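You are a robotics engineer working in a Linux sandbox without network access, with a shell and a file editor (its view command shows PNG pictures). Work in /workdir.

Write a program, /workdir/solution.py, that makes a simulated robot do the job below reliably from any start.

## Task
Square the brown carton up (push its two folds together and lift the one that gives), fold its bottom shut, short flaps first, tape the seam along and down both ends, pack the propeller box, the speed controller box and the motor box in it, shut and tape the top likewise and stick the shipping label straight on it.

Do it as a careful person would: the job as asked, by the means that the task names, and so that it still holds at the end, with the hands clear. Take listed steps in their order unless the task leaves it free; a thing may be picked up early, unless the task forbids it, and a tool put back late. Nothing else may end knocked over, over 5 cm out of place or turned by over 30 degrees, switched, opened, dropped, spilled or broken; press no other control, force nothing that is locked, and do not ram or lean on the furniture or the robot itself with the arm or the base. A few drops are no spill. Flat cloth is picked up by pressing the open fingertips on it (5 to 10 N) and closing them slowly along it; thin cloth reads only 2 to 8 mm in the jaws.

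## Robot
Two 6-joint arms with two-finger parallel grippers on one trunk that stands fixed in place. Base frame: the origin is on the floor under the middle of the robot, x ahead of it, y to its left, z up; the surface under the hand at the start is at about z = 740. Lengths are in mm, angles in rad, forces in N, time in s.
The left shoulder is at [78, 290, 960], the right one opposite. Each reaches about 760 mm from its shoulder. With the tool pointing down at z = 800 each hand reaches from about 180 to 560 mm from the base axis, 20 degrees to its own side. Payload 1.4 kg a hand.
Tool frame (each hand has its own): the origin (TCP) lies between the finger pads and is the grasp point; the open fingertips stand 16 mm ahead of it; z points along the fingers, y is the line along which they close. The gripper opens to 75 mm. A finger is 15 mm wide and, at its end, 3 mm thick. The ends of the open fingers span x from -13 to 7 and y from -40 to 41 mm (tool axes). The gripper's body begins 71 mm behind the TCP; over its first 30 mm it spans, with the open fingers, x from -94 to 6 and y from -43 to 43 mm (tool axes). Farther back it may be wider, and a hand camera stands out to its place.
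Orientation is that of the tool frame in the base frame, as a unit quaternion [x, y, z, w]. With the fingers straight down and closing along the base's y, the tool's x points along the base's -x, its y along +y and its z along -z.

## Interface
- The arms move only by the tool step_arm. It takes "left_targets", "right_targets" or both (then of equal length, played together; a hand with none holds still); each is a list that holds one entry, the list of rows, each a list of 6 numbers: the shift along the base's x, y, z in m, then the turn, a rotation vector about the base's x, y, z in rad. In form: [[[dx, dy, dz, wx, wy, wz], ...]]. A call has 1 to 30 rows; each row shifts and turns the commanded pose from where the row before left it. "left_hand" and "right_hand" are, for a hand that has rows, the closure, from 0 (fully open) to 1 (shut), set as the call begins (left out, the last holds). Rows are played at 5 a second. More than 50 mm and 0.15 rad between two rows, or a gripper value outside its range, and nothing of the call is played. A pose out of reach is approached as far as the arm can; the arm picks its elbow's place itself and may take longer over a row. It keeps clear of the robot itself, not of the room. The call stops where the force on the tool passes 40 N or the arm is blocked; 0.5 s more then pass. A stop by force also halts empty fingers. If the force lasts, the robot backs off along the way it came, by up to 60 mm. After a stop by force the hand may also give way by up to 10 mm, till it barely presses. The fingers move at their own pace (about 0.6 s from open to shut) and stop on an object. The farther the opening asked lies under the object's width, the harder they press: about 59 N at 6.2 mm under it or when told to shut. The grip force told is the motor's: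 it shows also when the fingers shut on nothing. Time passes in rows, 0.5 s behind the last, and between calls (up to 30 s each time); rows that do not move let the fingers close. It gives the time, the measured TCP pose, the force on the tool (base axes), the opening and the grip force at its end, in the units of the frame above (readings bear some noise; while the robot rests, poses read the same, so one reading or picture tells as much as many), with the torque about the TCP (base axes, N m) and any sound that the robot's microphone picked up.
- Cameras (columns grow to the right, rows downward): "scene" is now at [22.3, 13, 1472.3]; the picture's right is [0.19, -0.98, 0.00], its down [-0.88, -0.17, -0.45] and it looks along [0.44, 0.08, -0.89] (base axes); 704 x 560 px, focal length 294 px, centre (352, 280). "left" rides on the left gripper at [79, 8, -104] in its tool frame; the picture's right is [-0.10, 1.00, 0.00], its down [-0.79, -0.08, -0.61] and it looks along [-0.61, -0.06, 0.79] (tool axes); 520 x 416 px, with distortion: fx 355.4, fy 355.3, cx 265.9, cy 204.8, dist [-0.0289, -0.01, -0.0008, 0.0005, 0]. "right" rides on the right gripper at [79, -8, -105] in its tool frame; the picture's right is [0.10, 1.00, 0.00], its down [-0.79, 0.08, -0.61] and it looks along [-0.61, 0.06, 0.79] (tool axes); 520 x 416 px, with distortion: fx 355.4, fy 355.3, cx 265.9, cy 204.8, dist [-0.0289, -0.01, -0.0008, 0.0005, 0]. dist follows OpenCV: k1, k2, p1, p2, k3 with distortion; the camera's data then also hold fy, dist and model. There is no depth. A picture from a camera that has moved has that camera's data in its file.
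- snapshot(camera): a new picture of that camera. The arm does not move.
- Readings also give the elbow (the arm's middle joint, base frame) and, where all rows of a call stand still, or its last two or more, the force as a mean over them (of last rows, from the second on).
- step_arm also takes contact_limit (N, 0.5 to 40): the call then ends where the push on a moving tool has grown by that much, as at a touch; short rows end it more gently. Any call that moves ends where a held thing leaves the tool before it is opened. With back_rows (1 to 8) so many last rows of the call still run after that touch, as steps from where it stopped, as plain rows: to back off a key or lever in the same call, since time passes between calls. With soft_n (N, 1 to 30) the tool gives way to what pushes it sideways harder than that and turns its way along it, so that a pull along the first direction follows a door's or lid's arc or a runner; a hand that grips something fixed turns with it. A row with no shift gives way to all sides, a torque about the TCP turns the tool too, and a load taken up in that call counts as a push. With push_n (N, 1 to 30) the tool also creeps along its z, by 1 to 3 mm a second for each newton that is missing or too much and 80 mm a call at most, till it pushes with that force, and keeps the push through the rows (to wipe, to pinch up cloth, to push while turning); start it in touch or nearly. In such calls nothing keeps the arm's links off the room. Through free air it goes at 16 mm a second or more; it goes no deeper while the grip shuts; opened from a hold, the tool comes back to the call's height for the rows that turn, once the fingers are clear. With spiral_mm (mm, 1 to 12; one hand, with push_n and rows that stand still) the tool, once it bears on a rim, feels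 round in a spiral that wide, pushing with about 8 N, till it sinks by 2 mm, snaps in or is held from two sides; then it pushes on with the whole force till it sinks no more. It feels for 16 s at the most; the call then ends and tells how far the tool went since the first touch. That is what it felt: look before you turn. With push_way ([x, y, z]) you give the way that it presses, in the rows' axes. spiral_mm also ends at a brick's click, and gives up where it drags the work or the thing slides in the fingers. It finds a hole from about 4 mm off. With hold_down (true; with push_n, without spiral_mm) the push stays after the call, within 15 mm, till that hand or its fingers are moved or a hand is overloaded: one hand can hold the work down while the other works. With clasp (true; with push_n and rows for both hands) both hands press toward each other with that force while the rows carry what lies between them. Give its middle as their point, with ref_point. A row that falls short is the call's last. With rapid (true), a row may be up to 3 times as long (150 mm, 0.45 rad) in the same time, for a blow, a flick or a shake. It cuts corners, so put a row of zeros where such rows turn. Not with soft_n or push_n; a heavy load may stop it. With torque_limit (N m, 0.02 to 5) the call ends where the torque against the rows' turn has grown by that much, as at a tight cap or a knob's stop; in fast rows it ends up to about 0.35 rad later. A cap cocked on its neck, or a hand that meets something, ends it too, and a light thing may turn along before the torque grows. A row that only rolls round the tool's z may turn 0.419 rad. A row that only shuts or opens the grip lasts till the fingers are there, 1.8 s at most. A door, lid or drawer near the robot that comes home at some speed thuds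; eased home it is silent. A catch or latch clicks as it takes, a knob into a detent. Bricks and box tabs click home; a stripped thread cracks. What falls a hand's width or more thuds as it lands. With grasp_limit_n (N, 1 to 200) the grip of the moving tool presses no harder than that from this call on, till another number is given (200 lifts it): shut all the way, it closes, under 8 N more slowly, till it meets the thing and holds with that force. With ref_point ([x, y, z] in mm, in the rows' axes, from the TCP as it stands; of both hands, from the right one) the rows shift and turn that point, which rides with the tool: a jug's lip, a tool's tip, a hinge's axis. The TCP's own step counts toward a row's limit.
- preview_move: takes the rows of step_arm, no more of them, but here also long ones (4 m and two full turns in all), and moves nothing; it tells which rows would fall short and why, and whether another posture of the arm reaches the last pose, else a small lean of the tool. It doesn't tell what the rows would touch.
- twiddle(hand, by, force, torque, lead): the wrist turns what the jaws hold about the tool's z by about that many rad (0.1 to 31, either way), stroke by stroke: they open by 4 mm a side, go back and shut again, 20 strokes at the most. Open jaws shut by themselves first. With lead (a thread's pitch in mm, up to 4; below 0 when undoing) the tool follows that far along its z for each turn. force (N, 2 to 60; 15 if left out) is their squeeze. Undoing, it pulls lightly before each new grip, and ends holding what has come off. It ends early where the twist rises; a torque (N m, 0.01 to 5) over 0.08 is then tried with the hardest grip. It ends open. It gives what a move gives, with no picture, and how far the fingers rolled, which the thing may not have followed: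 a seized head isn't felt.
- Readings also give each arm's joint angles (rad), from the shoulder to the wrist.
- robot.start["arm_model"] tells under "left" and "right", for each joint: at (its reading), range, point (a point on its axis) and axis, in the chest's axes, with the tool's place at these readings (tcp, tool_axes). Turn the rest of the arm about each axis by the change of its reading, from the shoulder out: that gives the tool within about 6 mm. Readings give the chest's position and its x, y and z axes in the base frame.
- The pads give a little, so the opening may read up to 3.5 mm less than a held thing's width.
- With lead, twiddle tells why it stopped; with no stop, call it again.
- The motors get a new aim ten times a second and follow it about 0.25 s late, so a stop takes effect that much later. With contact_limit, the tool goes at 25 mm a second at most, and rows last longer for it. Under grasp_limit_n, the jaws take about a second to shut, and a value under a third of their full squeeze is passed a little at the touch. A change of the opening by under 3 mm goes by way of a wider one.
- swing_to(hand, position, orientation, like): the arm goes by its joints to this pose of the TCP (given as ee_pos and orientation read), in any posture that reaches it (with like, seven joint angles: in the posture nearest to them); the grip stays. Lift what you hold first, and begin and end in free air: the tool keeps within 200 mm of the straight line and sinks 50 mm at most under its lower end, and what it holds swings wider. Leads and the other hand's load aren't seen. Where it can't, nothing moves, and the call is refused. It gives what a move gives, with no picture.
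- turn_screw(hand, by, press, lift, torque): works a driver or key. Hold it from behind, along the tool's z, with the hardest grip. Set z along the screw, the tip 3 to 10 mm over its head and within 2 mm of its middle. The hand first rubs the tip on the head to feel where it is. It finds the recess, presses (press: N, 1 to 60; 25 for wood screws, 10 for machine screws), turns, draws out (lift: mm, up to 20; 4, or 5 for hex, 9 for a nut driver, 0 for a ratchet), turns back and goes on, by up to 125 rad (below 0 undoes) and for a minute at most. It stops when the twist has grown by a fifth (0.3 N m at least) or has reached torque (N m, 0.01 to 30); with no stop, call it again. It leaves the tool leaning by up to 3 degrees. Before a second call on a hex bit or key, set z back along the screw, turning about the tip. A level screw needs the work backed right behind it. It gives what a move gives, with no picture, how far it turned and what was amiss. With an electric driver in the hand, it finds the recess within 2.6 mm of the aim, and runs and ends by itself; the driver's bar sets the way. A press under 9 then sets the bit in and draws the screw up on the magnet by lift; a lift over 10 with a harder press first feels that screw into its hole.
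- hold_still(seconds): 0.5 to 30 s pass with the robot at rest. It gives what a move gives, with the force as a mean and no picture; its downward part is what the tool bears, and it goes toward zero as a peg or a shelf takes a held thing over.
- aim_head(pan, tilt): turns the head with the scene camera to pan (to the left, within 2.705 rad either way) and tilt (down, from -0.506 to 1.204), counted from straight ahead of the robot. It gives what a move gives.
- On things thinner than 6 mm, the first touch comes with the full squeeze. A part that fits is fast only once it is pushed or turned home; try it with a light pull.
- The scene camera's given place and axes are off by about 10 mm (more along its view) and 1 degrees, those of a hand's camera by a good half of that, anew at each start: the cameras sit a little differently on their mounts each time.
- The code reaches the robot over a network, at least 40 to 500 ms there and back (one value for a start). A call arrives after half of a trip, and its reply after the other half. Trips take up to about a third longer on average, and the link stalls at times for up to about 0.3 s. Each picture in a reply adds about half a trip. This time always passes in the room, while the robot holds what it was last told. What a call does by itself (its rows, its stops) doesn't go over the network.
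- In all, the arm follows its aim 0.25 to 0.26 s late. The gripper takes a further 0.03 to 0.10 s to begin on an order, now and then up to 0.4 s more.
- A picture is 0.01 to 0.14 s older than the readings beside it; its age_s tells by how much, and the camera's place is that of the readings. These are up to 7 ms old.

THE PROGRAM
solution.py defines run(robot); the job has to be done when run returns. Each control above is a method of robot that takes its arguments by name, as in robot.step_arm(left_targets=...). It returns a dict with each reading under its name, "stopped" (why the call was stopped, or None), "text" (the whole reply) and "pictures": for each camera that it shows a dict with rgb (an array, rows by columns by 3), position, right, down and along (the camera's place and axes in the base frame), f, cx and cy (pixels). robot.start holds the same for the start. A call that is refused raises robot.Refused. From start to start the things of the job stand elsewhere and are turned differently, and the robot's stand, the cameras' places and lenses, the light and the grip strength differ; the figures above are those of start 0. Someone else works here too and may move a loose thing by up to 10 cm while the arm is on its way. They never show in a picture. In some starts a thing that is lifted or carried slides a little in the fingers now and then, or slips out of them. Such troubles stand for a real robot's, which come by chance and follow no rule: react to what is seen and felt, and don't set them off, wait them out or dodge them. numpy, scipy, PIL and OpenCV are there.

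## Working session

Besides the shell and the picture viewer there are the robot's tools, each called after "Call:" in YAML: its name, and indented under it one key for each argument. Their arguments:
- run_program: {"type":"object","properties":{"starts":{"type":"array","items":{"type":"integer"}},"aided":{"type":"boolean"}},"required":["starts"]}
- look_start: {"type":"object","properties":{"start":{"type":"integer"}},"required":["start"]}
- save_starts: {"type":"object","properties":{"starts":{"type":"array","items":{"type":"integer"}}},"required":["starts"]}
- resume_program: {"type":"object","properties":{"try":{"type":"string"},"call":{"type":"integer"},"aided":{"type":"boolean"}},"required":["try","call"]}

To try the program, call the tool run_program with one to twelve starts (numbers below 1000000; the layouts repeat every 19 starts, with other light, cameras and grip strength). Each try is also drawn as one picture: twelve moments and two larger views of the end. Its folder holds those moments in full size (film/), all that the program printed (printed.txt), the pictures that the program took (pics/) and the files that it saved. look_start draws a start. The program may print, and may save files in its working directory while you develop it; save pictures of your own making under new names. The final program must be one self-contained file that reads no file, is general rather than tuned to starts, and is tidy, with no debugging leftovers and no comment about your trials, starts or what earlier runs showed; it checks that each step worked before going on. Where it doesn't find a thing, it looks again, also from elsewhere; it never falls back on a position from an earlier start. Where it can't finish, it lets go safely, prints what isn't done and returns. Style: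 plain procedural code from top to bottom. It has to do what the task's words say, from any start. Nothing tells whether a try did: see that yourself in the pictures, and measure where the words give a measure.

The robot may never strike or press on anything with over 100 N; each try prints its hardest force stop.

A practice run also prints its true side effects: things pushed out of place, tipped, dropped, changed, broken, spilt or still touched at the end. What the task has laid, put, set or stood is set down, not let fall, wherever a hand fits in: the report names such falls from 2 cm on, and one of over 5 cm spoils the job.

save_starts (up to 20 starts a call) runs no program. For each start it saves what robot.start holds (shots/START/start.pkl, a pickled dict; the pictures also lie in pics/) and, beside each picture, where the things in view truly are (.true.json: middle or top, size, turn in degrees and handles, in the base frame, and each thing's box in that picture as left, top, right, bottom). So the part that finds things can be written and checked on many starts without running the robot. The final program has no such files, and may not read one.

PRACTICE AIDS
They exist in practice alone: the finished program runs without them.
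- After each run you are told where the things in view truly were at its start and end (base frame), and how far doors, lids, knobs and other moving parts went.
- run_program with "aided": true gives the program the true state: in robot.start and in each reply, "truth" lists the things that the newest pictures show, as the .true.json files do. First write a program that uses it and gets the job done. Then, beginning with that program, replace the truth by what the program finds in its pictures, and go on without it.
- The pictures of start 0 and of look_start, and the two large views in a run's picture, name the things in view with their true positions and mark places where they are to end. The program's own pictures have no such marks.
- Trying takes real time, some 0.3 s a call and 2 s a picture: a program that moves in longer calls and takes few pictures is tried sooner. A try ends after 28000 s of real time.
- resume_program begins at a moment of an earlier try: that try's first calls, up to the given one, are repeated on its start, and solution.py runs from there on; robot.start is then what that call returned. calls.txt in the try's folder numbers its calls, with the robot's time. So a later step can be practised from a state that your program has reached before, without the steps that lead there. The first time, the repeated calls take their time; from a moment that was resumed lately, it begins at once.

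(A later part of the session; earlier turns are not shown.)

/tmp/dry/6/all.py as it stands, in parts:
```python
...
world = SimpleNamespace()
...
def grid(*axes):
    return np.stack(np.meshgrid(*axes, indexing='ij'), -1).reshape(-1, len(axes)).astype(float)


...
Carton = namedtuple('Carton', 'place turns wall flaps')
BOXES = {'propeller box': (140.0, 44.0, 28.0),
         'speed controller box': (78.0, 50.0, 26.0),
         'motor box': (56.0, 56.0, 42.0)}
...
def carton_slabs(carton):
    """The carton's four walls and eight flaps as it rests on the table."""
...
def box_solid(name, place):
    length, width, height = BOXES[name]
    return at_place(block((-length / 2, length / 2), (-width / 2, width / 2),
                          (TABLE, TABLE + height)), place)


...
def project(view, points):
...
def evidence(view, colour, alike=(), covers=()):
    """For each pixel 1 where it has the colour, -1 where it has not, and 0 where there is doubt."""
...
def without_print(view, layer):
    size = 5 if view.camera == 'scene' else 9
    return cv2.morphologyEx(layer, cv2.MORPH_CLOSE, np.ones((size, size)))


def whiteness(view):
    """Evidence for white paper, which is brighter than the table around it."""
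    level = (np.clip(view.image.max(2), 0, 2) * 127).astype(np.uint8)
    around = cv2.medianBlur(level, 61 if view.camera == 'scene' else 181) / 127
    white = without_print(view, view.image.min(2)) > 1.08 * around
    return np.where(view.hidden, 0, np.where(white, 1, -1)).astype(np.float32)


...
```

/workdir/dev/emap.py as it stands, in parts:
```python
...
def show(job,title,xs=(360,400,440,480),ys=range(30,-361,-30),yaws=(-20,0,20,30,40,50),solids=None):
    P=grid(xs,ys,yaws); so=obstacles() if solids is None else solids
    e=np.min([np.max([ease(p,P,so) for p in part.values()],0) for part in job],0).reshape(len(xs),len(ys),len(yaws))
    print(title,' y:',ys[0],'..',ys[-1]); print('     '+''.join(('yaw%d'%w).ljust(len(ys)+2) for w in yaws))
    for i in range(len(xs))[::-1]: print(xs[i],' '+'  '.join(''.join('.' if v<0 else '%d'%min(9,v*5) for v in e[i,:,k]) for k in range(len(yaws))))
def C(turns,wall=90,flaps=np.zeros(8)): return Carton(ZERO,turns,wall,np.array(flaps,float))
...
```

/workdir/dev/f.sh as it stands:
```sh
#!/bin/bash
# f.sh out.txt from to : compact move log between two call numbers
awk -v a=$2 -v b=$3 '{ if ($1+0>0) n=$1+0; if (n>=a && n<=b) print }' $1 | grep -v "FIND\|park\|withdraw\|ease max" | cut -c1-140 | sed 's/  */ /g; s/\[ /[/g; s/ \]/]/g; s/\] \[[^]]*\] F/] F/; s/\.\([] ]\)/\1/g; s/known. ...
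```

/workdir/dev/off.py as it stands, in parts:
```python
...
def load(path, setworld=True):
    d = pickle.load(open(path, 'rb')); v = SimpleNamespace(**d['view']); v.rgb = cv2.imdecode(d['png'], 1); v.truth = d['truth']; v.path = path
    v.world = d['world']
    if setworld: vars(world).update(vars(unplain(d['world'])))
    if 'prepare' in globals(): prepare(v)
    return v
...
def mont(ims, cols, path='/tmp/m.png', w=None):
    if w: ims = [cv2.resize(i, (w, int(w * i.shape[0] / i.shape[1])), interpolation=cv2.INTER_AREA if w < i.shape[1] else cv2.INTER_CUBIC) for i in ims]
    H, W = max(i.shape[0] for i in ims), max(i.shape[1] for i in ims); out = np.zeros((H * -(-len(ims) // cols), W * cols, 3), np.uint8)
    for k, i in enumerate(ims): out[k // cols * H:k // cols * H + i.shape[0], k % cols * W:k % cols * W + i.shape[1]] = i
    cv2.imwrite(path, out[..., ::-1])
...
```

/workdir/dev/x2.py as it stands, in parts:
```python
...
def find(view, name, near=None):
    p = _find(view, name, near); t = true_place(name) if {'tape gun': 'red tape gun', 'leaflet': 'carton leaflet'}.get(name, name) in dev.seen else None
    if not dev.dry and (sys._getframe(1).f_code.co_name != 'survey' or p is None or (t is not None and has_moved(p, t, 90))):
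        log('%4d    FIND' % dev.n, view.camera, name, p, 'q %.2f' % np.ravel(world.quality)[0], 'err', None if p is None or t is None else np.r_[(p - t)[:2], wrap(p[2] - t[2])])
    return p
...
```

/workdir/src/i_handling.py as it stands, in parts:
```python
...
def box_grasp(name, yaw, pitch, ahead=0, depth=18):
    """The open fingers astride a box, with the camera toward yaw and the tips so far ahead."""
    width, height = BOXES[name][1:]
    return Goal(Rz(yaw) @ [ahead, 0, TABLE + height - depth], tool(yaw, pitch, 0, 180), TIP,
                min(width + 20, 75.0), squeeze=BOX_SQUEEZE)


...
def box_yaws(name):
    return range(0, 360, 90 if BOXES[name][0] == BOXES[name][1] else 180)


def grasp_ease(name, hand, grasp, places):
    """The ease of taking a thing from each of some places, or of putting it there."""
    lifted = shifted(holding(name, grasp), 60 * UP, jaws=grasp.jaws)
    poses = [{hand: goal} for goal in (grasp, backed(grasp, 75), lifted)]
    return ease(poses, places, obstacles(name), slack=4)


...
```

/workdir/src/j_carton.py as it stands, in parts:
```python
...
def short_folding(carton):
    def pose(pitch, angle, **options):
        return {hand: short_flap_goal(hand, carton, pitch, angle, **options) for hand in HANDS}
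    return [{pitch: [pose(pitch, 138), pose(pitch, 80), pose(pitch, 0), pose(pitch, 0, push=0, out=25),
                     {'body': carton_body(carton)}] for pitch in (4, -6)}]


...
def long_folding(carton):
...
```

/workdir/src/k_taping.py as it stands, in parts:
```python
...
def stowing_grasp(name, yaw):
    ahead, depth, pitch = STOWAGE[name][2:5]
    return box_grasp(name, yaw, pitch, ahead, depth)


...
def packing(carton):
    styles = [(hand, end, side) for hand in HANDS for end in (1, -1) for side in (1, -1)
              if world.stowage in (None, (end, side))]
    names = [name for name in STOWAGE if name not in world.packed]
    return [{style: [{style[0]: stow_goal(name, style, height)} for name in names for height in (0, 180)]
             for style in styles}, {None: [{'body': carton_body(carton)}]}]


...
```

```bash
cd /workdir; grep -n "run_tape$\|>> put tape" runs/048_start1/out.txt runs/048_start7/out.txt | head; a=$(grep '>> run_tape' runs/048_start1/out.txt | head -1 | awk '{print $1}'); dev/f.sh runs/048_start1/out.txt $a $((a+46)) | cut -c1-120;  a=$(grep '>> run_tape' runs/048_start7/out.txt | head -1 | awk '{print $1}'); dev/f.sh runs/048_start7/out.txt $((a+10)) $((a+46)) | cut -c1-120; grep -A1 '^ 26[0-4] ' runs/048_start8/out.txt | cut -c1-150
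```

```text
runs/048_start1/out.txt:95:  93  >> put tape gun right [ 450. -695.   10.]
runs/048_start1/out.txt:523: 326  >> run_tape
runs/048_start1/out.txt:569: 361  >> put tape gun right [ 450.6 -689.2   10.5]
runs/048_start7/out.txt:122: 112  >> put tape gun right [ 350. -670.   20.]
runs/048_start7/out.txt:600: 357  >> run_tape
runs/048_start7/out.txt:643: 389  >> put tape gun right [ 348.1 -667.6   19.4]
326  pick r [416 -712 831] e [-0.8 -0.3 -9.8] F [-0.2 0.2 1.7] w22
 326 >> run_tape
328  approach r [504 -306 939] e [2 -2.6 1.9] F [0.2 0.7 -1] w22
328  approach l [368 -146 1007] e [-1.1 3.1 -5.3] F [-0.6 0.5 0.6] w75
330  work l [368 -146 960] e [-1.2 3 -0.8] F [-0.1 -0.2 -0.3] w75
331  work l [368 -146 952] e [-6 10.2 -11.9] F [0.1 -0.2 -7.3] w68
332  work l [368 -146 945] e [-3.4 12.7 -12.2] F [-0.1 -0.5 -8.6] w55
333  work l [368 -146 937] e [-4.3 11.7 -11.7] F [0.2 -0.6 -9.8] w45
334  work l [368 -146 928] e [-3.7 11.6 -14.7] F [-0.4 0.1 -9.5] w37
335  work l [368 -146 914] e [-4 10.8 -2] F [1.4 -2.5 -13.5] w34
336  work r [498 -299 859] e [1.8 -2.9 1.4] F [0.1 0.7 -0.8] w22
337  settle r [498 -299 859] e [0.9 -0.9 0.2] F [-0.1 0.2 -0.4] w22
338  work r [487 -286 859] e [-1.4 -0.3 -6.4] F [0.6 0.3 0.4] w22
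339  work l [368 -146 914] e [-3.7 12.3 -2.4] F [2.8 -4.5 -13.6] w34
339  work r [486 -285 859] e [-0.1 0.9 -6.8] F [-3.7 4.2 0] w22
 HEARD rip, rip
340  work r [486 -285 903] e [-0.6 0.7 -8] F [-3.3 4.3 0.4] w22
341  work l [368 -146 914] e [-4.5 10.7 -1.5] F [1.4 -2.6 -13.7] w34
341  work r [486 -285 903] e [-0.3 0.9 -3.7] F [-0.2 0.9 -0] w22
342  work r [472 -269 921] e [1 -0.9 -2.4] F [0.7 0.7 -0.7] w22
343  settle r [472 -269 921] e [-1.1 -0.1 -2.4] F [-0.3 -0.2 0.6] w22
344  settle r [472 -269 921] e [-0.4 -0.4 -1.4] F [-0.4 -0.2 0.4] w22
 HEARD rip
345  work r [472 -269 919] e [-4.6 4.2 -0] F [-0.8 0.4 -7] w22
 HEARD rip, rip
346  work r [436 -226 919] e [-9 5.7 0.1] F [0.1 0.7 -7.6] w22
347  work l [368 -146 914] e [0.8 4.8 1.3] F [0.2 -0.8 -1] w34
348  work l [355 -131 961] e [2.6 5.4 -5.7] F [-1.1 0.2 1] w34
349  run_tape l [415 -113 949] e [0.6 3 -6.1] F [-0.2 -0.6 0.2] w0
350  work l [415 -113 910] e [4 -5.5 8.8] F [-0.2 -0.5 -2.3] w0
351  work l [415 -113 909] e [5.5 -7.9 10.1] F [-0.4 -0.3 -13.4] w0
 HEARD rip, rip, rip
 HEARD rip
353  work r [353 -129 919] e [-1.3 -4.9 -1.3] F [1.4 0.1 -7.6] w22
354  work r [331 -104 899] e [0.2 -1.2 0.3] F [0.1 -0 -0.2] w22
 HEARD rip
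355  work l [415 -113 909] e [-0.7 -6.1 9.9] F [-1.2 0.7 -14.2] w0
355  work r [334 -107 899] e [-0.6 3.7 -0.9] F [3.7 -4.6 -0.6] w22
 HEARD rip, rip
356  work r [334 -107 859] e [-1.1 2.9 -0.9] F [4.1 -4.4 -0.4] w22
357  work r [334 -107 859] e [0.8 3.3 2.8] F [1.3 -3.3 0.2] w22
 HEARD snap
358  work r [334 -107 859] e [1.3 5.2 4.4] F [3.1 -3.5 -1.4] w22
359  work l [415 -113 909] e [-1 -4.6 9.9] F [0.5 -1.8 -14.3] w0
359  work r [331 -104 859] e [0.3 0.1 -1] F [-1.5 -0.4 0.8] w22
360  work r [313 -82 959] e [2.2 -0.4 0.4] F [-3.1 -0.6 1.3] w22
361  work l [418 -97 961] e [-3 0.5 -5.6] F [0.2 -0.4 -0.2] w0
 361 >> put tape gun right [450.6 -689.2 10.5]
363  put r [416 -712 831] e [1 -4.1 6.3] F [0.1 -0.1 -0.3] w22
364  let_go r [416 -712 779] e [1.2 -3.7 5.6] F [0.3 -0.2 -0.6] w22
365  settle r [416 -712 779] e [-0.3 -0.3 -1.2] F [-0.3 0.3 0.6] w22
366  let_go r [416 -712 771] e [-0.5 1.6 -2] F [-0.3 0.3 -0.7] w22
367  let_go r [416 -712 771] e [-0 1.9 -1.8] F [-0.3 0.3 0.1] w22
368  let_go r [416 -712 771] e [0.2 1.5 -1.7] F [-0.3 0.3 0.1] w48
369  put r [397 -716 843] e [0.2 4.3 -13.7] F [-0.7 -0.1 2.5] w48
 371 SEEN T1 [410.7 -195.5 40.4] wall 89 flaps [90 86 90 86 2 2 0 0] q 0.6058768318404105
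 TRUE T1 [414.8 -200.6 39.6] wall 89 flaps [90 86 90 90 0 2 0 0] err [-4.2 5.1 0.8]
CHECKPOINT step 7 call 372
STEP 7 turn it upright cpu 123
 372 >> arrange turning [440 -140 -8]
 372 >> carry turning [440 -140 -8]
367  work r [518 -292 859] e [0.5 -1 1.4] F [0 -0.3 0.7] w22
368  work r [507 -279 859] e [0.2 -1.3 -5] F [0.5 0.4 0.2] w22
369  work l [389 -139 914] e [-7.3 8.2 -4.4] F [3.3 -3.6 -12.9] w34
369  work r [506 -279 859] e [4 -4.1 -7.4] F [-3.8 4.4 0.6] w22
 HEARD rip, rip
370  work r [506 -279 903] e [3 -3 -8] F [-3.7 4.2 1] w22
371  work l [389 -139 914] e [-7.3 8.7 -4.5] F [1.7 -1.8 -12.9] w34
371  work r [506 -279 903] e [0.3 -1.1 -5.6] F [-0.4 1.1 0.2] w22
372  work r [493 -262 921] e [1.4 -1 -0.6] F [0.1 0.4 -0.5] w22
 HEARD rip
373  work r [493 -262 919] e [2.3 -0.7 0.3] F [-0.7 0.9 -7.5] w22
 HEARD rip, rip
374  work r [457 -219 919] e [-5.4 4.7 0.2] F [0.3 1.2 -8.3] w22
375  work l [389 -139 914] e [-2 2.2 -1.1] F [0.6 -0.5 -0.4] w33
376  work l [376 -124 961] e [0.5 1.3 -3.3] F [-0.2 0.1 0.7] w33
377  run_tape l [437 -106 949] e [0.8 1.9 -3.5] F [-0.2 -0.2 0.3] w0
378  work l [437 -106 910] e [3.2 -7.1 9.4] F [-0.2 -0 -2.2] w0
379  work l [437 -106 909] e [4.7 -8.7 9.2] F [-0.4 0.3 -12.9] w0
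 HEARD rip, rip, rip
 HEARD rip
381  work r [374 -121 919] e [1.2 -4.5 -0.6] F [-0.1 0.1 -7.5] w22
382  work r [353 -96 899] e [-0.4 -1.1 -0.6] F [0.9 0.1 -0.3] w22
 HEARD rip
383  work l [437 -106 909] e [3.5 -7.6 8.4] F [-1.9 2.1 -13] w0
383  work r [356 -99 899] e [-1.7 0.5 -2.4] F [4.8 -4.2 -0.5] w22
 HEARD rip
384  work r [356 -99 859] e [-1.6 0.3 -3] F [4.9 -4.2 -0.6] w22
385  work r [356 -99 859] e [-0.5 -0.4 0.9] F [4.9 -3.1 -1.8] w22
 HEARD snap
386  work r [356 -99 859] e [-0.3 0.7 3] F [7.6 -2.5 -4.2] w22
387  work l [437 -106 909] e [3.4 -7.6 7.9] F [-0.3 0.2 -12.8] w0
387  work r [353 -96 859] e [-1.8 2.1 -0.3] F [2.9 0.2 -2.2] w22
388  work r [335 -74 959] e [0.4 1.5 0.2] F [0.2 -0.3 -0.7] w22
389  work l [440 -90 961] e [-3 -2.5 -5.6] F [0 0.7 0.3] w0
 389 >> put tape gun right [348.1 -667.6 19.4]
391  put r [318 -696 831] e [-2 -2.2 1.1] F [0.3 0.4 -0.1] w22
392  let_go r [318 -696 779] e [-1.3 -2.4 3.2] F [0.3 0.3 -0.5] w22
393  settle r [318 -696 779] e [-1.1 1.1 -1.3] F [0.1 0.1 0.1] w22
394  let_go r [318 -696 771] e [-0.3 0.2 0.8] F [0.2 -0.1 -1.4] w22
395  let_go r [318 -696 771] e [0.7 0.3 1.7] F [0.2 -0.1 -0.8] w22
396  let_go r [318 -696 771] e [-0.3 1.5 -4.3] F [-0.1 0.1 0.6] w48
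397  put r [299 -702 843] e [-1 3.8 -8.1] F [-0.1 -0 1.3] w48
 399 SEEN T1 [433.6 -189.3 39.9] wall 90 flaps [90 86 90 86 1 2 0 1] q 0.7034210009886606
 TRUE T1 [441.1 -185.5 39.6] wall 90 flaps [90 90 90 90 0 0 0 1] err [-7.5 -3.8 0.3]
CHECKPOINT step 7 call 400
STEP 7 turn it upright cpu 179
 400 >> arrange turning [440 -140 -8]
 400 >> carry turning [440 -140 -8]
401  approach r [521 -295 854] e [0.1 -0 0.6] F [-0.1 -0.1 0.2] w0
401  approach l [346 -84 854] e [-1.7 1.4 -4.6] F [-0.7 1 1.6] w0
403  work l [356 -96 844] e [-0.2 1 -3.6] F [-0.7 0.9 1.4] w0
403  work r [511 -282 844] e [-3 0.4 -6.4] F [-0.3 -0.1 1.1] w0
 260  593 settle r [ 488. -241.  921.] e [ 8.6 -6.3  4. ] [-1.2 -1.7 -0.8] F [-0.7  0.3 -0.1] w22
      HEARD rip
 261  595 settle r [ 488. -241.  921.] e [ 8.3 -5.6  3.4] [-1.1 -1.8 -0.6] F [-0.7  0.2 -0.2] w22
 262  596 settle r [ 488. -241.  921.] e [ 8.1 -5.2  3.6] [-1.  -1.7 -0.5] F [-0.7  0.2 -0.3] w22
 263  597 settle r [ 488. -241.  921.] e [ 8.3 -4.9  4. ] [-1.  -1.9 -0.3] F [-0.7  0.2 -0.4] w22
      HEARD rip
 264  599 work r [ 488. -241.  919.] e [  3.5 -21.6 -38.6] [-3.8  2.  -2. ] F [-1.9  0.7  0.9] w22
 265  603 work r [ 451. -199.  919.] e [ 27.3 -61.2 -30.2] [-9.1 -2.5 -4.8] F [-4.1  5.1  0.3] w22
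```

```bash
cd /workdir; cat > /tmp/t1.py <<'EOF'
exec(open('/workdir/dev/off.py').read()); exec(open('/workdir/dev/emap.py').read())
c=C(3,90,[90]*4+[0]*4); job=packing(c)
o=dict(xs=(335,360,385,410,435,460),ys=range(-70,-271,-20),yaws=(-30,-20,-10,-2,6,20,36))
for st,poses in job[0].items():
    if st[2]==1 or 1: show([{st:poses}],str(st),**o)
show(short_folding(c),'short',**o); show(long_folding(c),'long',**o)
EOF
python3 /tmp/t1.py
```

```text
('left', 1, 1)  y: -70 .. -270
     yaw-30       yaw-20       yaw-10       yaw-2        yaw6         yaw20        yaw36        
460  ...........  ...........  ...........  ...........  ...........  ...........  ...........
435  ...........  ...........  ...........  ...........  ...........  ...........  ...........
410  ...........  ...........  ...........  ...........  ...........  ...........  ...........
385  ...........  ...........  ...........  ...........  ...........  ...........  ...........
360  ...........  ...........  ...........  ...........  ...........  ...........  ...........
335  ...........  ...........  ...........  ...........  ...........  ...........  ...........
('left', 1, -1)  y: -70 .. -270
     yaw-30       yaw-20       yaw-10       yaw-2        yaw6         yaw20        yaw36        
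460  ...........  ...........  ...........  ...........  ...........  ...........  ...........
435  ...........  ...........  ...........  ...........  ...........  ...........  ...........
410  ...........  ...........  ...........  ...........  ...........  ...........  ...........
385  ...........  ...........  ...........  ...........  ...........  ...........  ...........
360  ...........  ...........  ...........  ...........  ...........  ...........  ...........
335  ...........  ...........  ...........  ...........  ...........  ...........  ...........
('left', -1, 1)  y: -70 .. -270
     yaw-30       yaw-20       yaw-10       yaw-2        yaw6         yaw20        yaw36        
460  ...........  ...........  ...........  ...........  ...........  ...........  ...........
435  ...........  ...........  ...........  ...........  ...........  ...........  ...........
410  ...........  ...........  ...........  ...........  ...........  ...........  ...........
385  ...........  ...........  ...........  ...........  ...........  ...........  ...........
360  ...........  ...........  ...........  ...........  ...........  ...........  ...........
335  ...........  ...........  ...........  ...........  ...........  ...........  ...........
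('left', -1, -1)  y: -70 .. -270
     yaw-30       yaw-20       yaw-10       yaw-2        yaw6         yaw20        yaw36        
460  ...........  ...........  ...........  ...........  ...........  ...........  ...........
435  ...........  ...........  ...........  ...........  ...........  ...........  ...........
410  ...........  ...........  ...........  ...........  ...........  ...........  ...........
385  ...........  ...........  ...........  ...........  ...........  ...........  ...........
360  ...........  ...........  ...........  ...........  ...........  ...........  ...........
335  ...........  ...........  ...........  ...........  ...........  ...........  ...........
('right', 1, 1)  y: -70 .. -270
     yaw-30       yaw-20       yaw-10       yaw-2        yaw6         yaw20        yaw36        
460  ...........  ........211  .....000000  ...........  ...........  ...........  ...........
435  ...........  ........243  ....0233333  ..001122222  ....0011111  .......0000  ...........
410  ...........  ........145  .....244444  ..133344444  01122333333  ..001222222  ....0011100
385  ...........  ........146  .....146666  ..035555555  23344455555  11233344444  .0112333332
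360  ...........  ........146  .....036666  ...14666666  13555666666  33445555555  12334445544
335  ...........  ........046  ......25666  ...03666666  .1466666666  45556666666  34455566655
('right', 1, -1)  y: -70 .. -270
     yaw-30       yaw-20       yaw-10       yaw-2        yaw6         yaw20        yaw36        
460  ...........  .......0210  ...........  ...........  ...........  ...........  ...........
435  ...........  ........243  ....1222110  ..0000.....  ...........  ...........  ...........
410  ...........  ........245  ....0244332  .0233222110  .0000000...  ...........  ...........
385  ...........  ........146  .....146554  ..135544332  23333322211  ...........  ...........
360  ...........  ........146  .....036665  ...24665544  13555444332  11111111110  ...........
335  ...........  ........146  ......25666  ...03666655  .2466655544  33333333222  ..001111111
('right', -1, 1)  y: -70 .. -270
     yaw-30       yaw-20       yaw-10       yaw-2        yaw6         yaw20        yaw36        
460  ...........  ...........  ...........  ...........  ...........  .........00  .......0120
435  ...........  ...........  .........00  ........001  .......0011  ......01223  ....0123331
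410  ...........  .........01  .......0222  .....011223  .....012233  ....0123344  ..012344542
385  ........001  .......0123  .....012344  ....0233444  ...12234445  ..012344556  .0234455652
360  ......01123  .....012345  ....0234555  ...02345556  ..123455566  01234555666  12345566663
335  .....012334  ....0123455  ...02345666  ..023456666  .0234566666  13445666666  24456666664
('right', -1, -1)  y: -70 .. -270
     yaw-30       yaw-20       yaw-10       yaw-2        yaw6         yaw20        yaw36        
460  ...........  ...........  ...........  ...........  ...........  ...........  ........021
435  ...........  ...........  ...........  ...........  ...........  ..........0  ......01341
410  ...........  ...........  ...........  ...........  ...........  ........012  .....023442
385  ...........  ...........  ...........  ..........0  .........01  ......01234  ....1235653
360  ...........  ...........  .........00  ........011  .......0122  .....012345  ...12345663
335  ........000  ........001  .......0112  ......01122  .....011234  ....0123456  ..023456664
short  y: -70 .. -270
     yaw-30       yaw-20       yaw-10       yaw-2        yaw6         yaw20        yaw36        
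460  ...........  431........  66663......  6666630....  6666663....  4310.......  ...........
435  ...........  66642......  6666641....  66666651...  66666642...  6531.......  ...........
410  542........  6666640....  66666662...  666666662..  66666631...  6531.......  ...........
385  666631.....  66666651...  666666663..  6666666530.  666666420..  6631.......  ...........
360  66666630...  666666662..  6666666663.  666666663..  66666641...  66420......  ...........
335  666666640..  6666666662.  6666666651.  6666666520.  66666630...  66520......  ...........
long  y: -70 .. -270
     yaw-30       yaw-20       yaw-10       yaw-2        yaw6         yaw20        yaw36        
460  ...........  ...........  ......1....  22345666663  46666666666  13566666666  12233556666
435  ...........  ...........  ....223431.  22346666666  13466666666  .0245666666  ......00112
410  ...........  ...........  ..222345664  22456666666  .0135666666  ....0034556  ...........
385  ...........  ...........  .1222346666  .0134666666  ...13445666  .........00  ...........
360  ...........  .......1221  01223456666  ...02455666  ......02455  ...........  ...........
335  ...........  .....222234  ...02466666  ......02466  .........00  ...........  ...........
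```

```bash
cd /workdir; cat > /tmp/t1.py <<'EOF'
exec(open('/workdir/dev/off.py').read()); exec(open('/workdir/dev/emap.py').read())
L=pickle.load(open('/workdir/dev/layouts.pkl','rb'))
xs,ys=range(220,571,35),range(190,-261,-30); P=grid(xs,ys,range(-180,180,30))
for s,cpl in ((1,(385,-190,-2)),(6,(335,-130,6)),(6,(360,-210,-4)),(7,(350,-210,-6))):
    pl,cp=L[s]; world.places={k:pl[k] for k in ('label feeder','leaflet')}; world.carton=Carton(np.array(cpl,float),3,90.,np.array([90.]*4+[0]*4))
    M=[]
    for name in BOXES:
        r=np.max([grasp_ease(name,'right',stowing_grasp(name,y),P) for y in box_yaws(name)],0)
        l=np.max([grasp_ease(name,'left',box_grasp(name,y,p,a),P) for y in box_yaws(name) for p in (0,-15,15,30) for a in (0,20-BOXES[name][0]/2)],0)
        M.append(np.minimum(r,l).reshape(len(xs),len(ys),-1).max(-1))
    sys.stdout.write('layout %d carton %s  y %d..%d\n'%(s,cpl,ys[0],ys[-1]))
    for i in range(len(xs))[::-1]: sys.stdout.write('%d  '%xs[i]+'   '.join(''.join('.' if v<0 else '%d'%min(9,v*5) for v in m[i]) for m in M)+'\n')
EOF
python3 /tmp/t1.py
```

```text
layout 1 carton (385, -190, -2)  y 190..-260
570  ................   .......0........   ................
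535  .......131......   .....0221.......   ................
500  ......41........   .....261........   .......0........
465  .....560........   ....1760........   ......51........
430  ....474.........   ...1573.........   ....0672........
395  ..17774.........   0057773.........   ...17771........
360  .2677762........   3777773.........   ..167770........
325  02377762........   4677734.........   .0377773........
290  35777775........   235772412.......   .377777500......
255  011147771.......   .577764360......   033777761000....
220  ....2222222.....   44444446741.....   ..000000000.....
layout 6 carton (335, -130, 6)  y 190..-260
570  ................   ................   ................
535  ................   .....0..........   ................
500  ................   ......0.........   .......0........
465  ................   .......1........   ......020.......
430  ................   ................   ................
395  ................   ................   ................
360  ................   ................   ................
325  0...............   100.............   .02.00..........
290  11..00..........   ................   .36431..........
255  01111...........   ................   033343..........
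220  ....220.........   3......0........   ..00000.........
layout 6 carton (360, -210, -4)  y 190..-260
570  ................   ................   ................
535  ................   .....0..........   ................
500  ................   ................   .......0........
465  ................   .......0........   ......03........
430  .......0........   ................   .......1........
395  ................   ................   .......0........
360  ................   ................   ......001.......
325  0...............   100.............   .02.02430.......
290  11..00102.......   .......2........   .36434542.......
255  011123332.......   .......1.1......   0334454420......
220  ....2222220.....   3..141.254......   ..00000000......
layout 7 carton (350, -210, -6)  y 190..-260
570  ................   ................   ................
535  ................   ................   ................
500  ................   ................   ................
465  ................   ................   ................
430  ................   ................   ....0...........
395  ..11............   00.2320.........   ...15422........
360  .2664432........   33257521........   ..167763........
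325  02377772........   46133360........   .03777731.......
290  357777761.......   235542230.......   .37777762.......
255  011147772.......   .577767462......   0337777710......
220  ....222221......   4444444674......   ..00000000......
```

```bash
cd /workdir; grep -l "left the tool\|held thing" runs/04*/out.txt; f=$(grep -l "held thing" runs/048*/out.txt | head -1); n=$(grep -n "held thing" $f | head -1 | cut -d: -f1); sed -n "$((n-14)),$((n+40))p" $f | cut -c1-170; ls runs/048_start1; cat runs/048_start1/printed.txt | head
```

```text
runs/044_start17/out.txt
runs/044_start8/out.txt
runs/048_start8/out.txt
 388    FIND scene speed controller box [305.2 227.8 -62.8] q 0.66 err [ 1.2 -4.2  0.2]
 388  >> relocate speed controller box
 389    FIND scene speed controller box [305.5 228.1 -61.9] q 0.66 err [ 1.5 -3.9  1.1]
 389  >> pick speed controller box left
 390  915 pick l [296. 245. 820.] e [-3.9 -0.6 -2.3] [ 0.   0.8 -0.1] F [0.1 0.6 2.1] w70
 391    FIND left speed controller box [304.  233.  -63.8] q 0.94 err [-0.   1.  -0.8]
 392  918 pick l [305. 228. 748.] e [-3.6  0.8 -1.2] [-0.   1.  -0.1] F [ 0.4 -0.4  0.2] w70
 393  919 settle l [305. 228. 748.] e [ 1.  -0.2  1.9] [ 0.  -0.7 -0.1] F [ 0.1  0.1 -1.9] w70
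 394  920 settle l [305. 228. 748.] e [ 0.4 -0.9 -2.1] [ 0.1  0.  -0.3] F [-0.4  0.8  3.4] w70
 395  922 settle l [305. 228. 748.] e [-1.7 -0.2  0.7] [-0.1  0.1 -0.1] F [ 0.3  0.1 -1.1] w70
 396  925 pick l [305. 228. 748.] e [-2.1 -0.1  0.4] [-0.1  0.1 -0.1] F [ 0.2  0.2 -0.7] w49
 397  927 pick l [305. 228. 808.] e [ 3.8 -1.5  3.7] [-0.3 -0.8  0.1] F [ 0.3 -0.1 -3.2] w49
 397  >> put speed controller box left [465.  20. -30.]
 398  931 put l [465.  20. 808.] e [-0.5 -1.   3.1] [-0.   0.1 -0.2] F [ 0.5 -0.1 -1.1] w49
      !! stopped in row 8 (left hand): the held thing left the tool; the commanded pose is now the measured one
 399  933 let_go l [465.  20. 756.] e [ 2.8 -1.  12.1] [-0.1 -0.7 -0.1] F [-0.6  1.1  3.9] w24
PRINT pack the boxes: stopped in row 8 (left hand): the held thing left the tool; the commanded pose is now the measured one
 399  >> withdraw
 400  935 withdraw l [468.  19. 768.] e [-0.3 -0.6  0.1] [ 0.1 -0.1  0. ] F [ 0.1  0.2 -0. ] w36
 401  937 withdraw l [456.  26. 836.] e [-0.8  1.3 -4.6] [0.5 0.5 0.2] F [-0.1 -0.   1.3] w36
 402  939 withdraw r [ 294. -433.  996.] e [-1.  -0.8 -0. ] [-0.2  0.1  0. ] F [ 0.2  0.3 -0. ] w64
 403  941 withdraw r [ 283. -427. 1065.] e [-0.1 -2.8 -0.7] [-0.4  0.2  0. ] F [0.3 0.9 0.6] w64
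 404  944 park l [ 329.  324. 1000.] e [-3.3 -3.6 -1.2] [-0.1 -0.2 -0.2] F [-0.3  1.8  0.6] w36
 404  944 park r [ 294. -435. 1000.] e [-1.5 -2.4 -1.9] [-0.1  0.6 -0. ] F [0.5 1.  1.2] w64
 407    SEEN T3 [ 374.3 -190.9   -8. ] wall 87 flaps [90 86 89 86  3  2  1  2] q 0.6764062361176886
        TRUE T3 [ 371.5 -191.1   -8.1] wall 87 flaps [89 90 89 86  1  0  1  1] known 11101111 res 1.3 err [2.8 0.2 0.2]
 407  >> arrange packing [ 385. -190.   -2.]
      ease max 1.04 at [ 374.3 -190.9   -8. ], n>0.7: 1 of 1
      << arrange [('right', 1, -1), None]
 408    FIND scene speed controller box [460.   20.  -30.6] q 0.52 err [ 1.  -1.   0.4]
 408  >> pick speed controller box right
 409  954 pick r [426.  40. 823.] e [1.8 1.7 3.4] [ 0.5 -0.3  0.2] F [-0.3 -0.  -0.1] w70
 410    FIND right speed controller box [497.7  -1.2 -31.2] q 0.44 err [ 38.7 -22.2  -0.2]
PRINT pack the boxes: the speed controller box has moved
 410  >> withdraw
 411  956 withdraw l [323. 322. 999.] e [-1.6 -0.4  0.6] [-0.1  0.  -0.1] F [ 0.2  0.1 -0.5] w48
 412  959 withdraw l [ 311.  321. 1067.] e [ 0.8 -1.2 -2.8] [-0.3  0.7 -0.4] F [-0.2  0.6  2. ] w48
 413  960 withdraw r [428.  42. 826.] e [1.4 2.  2.6] [ 0.4 -0.3  0. ] F [ 0.1 -0.  -0.4] w75
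 414  962 withdraw r [415.  49. 893.] e [ 0.3 -2.4 -7.5] [-0.6  0.5 -0.4] F [-0.6  0.2  1.7] w75
 415  969 park r [ 294. -435. 1000.] e [-0.1  2.3  0. ] [ 0.2 -0.   0.2] F [-0.4 -0.8 -0. ] w75
 415  969 park l [ 329.  324. 1000.] e [ 0.6 -0.1 -3.9] [-0.3  0.8 -0.5] F [-0.3 -0.2  2.5] w48
 418    SEEN T3 [ 374.3 -190.8   -8. ] wall 87 flaps [90 86 89 86  3  2  0  2] q 0.6683930602143047
        TRUE T3 [ 371.5 -191.1   -8.2] wall 87 flaps [89 90 89 90  1  0  1  1] known 11111111 res 1.3 err [2.7 0.4 0.2]
 418  >> arrange packing [ 385. -190.   -2.]
      ease max 1.03 at [ 374.3 -190.8   -8. ], n>0.7: 1 of 1
      << arrange [('right', 1, -1), None]
 419    FIND scene speed controller box [460.   20.  -30.6] q 0.52 err [ 1.  -1.   0.4]
 419  >> pick speed controller box right
 420  980 pick r [426.  40. 823.] e [-0.6 -0.3 -0.4] [-0.1 -0.1  0.1] F [ 0.1 -0.1 -0.1] w71
 421    FIND right speed controller box [497.7  -0.8 -30.6] q 0.47 err [ 38.7 -21.8   0.4]
PRINT pack the boxes: the speed controller box has moved
 421  >> withdraw
 422  982 withdraw l [329. 323. 995.] e [-0.2 -0.1 -5.3] [-0.1  0.8 -0.1] F [-0.5 -0.   3.4] w60
 423  984 withdraw l [ 317.  323. 1063.] e [ 0.9 -0.7 -3.3] [-0.1  0.6 -0. ] F [-0.3  0.4  2.3] w60
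 424  986 withdraw r [426.  40. 823.] e [0.7 0.9 0. ] [ 0.1 -0.1  0.3] F [-0.1 -0.1  0.1] w75
calls.txt
ckpt
film
film.png
log.pkl
out.txt
pics
printed.txt
solution.py
views
```

```bash
cd /workdir; cat > /tmp/t1.py <<'EOF'
exec(open('/workdir/dev/off.py').read())
v=load('/workdir/runs/048_start8/views/0410_right.pkl'); n='speed controller box'
p=find(v,n,world.places[n]); sys.stdout.write(str((p,world.quality,world.places[n]))+'\n')
m=without_print(v,evidence(v,'green',(),carton_slabs(world.carton)))
im=v.rgb.copy()
for pl,c in ((p,(255,0,0)),(world.places[n],(255,255,0))):
    cv2.polylines(im,[cv2.convexHull(project(v,box_solid(n,pl)).astype(np.int32))],True,c)
mont([im,np.dstack([(m*127+128).astype(np.uint8)]*3),np.dstack([(whiteness(v)*127+128).astype(np.uint8)]*3)],3)
EOF
python3 /tmp/t1.py
```

```text
(array([497.7,  -1.2, -31.2]), np.float64(0.4408057498824358), array([460. ,  20. , -30.6]))
```

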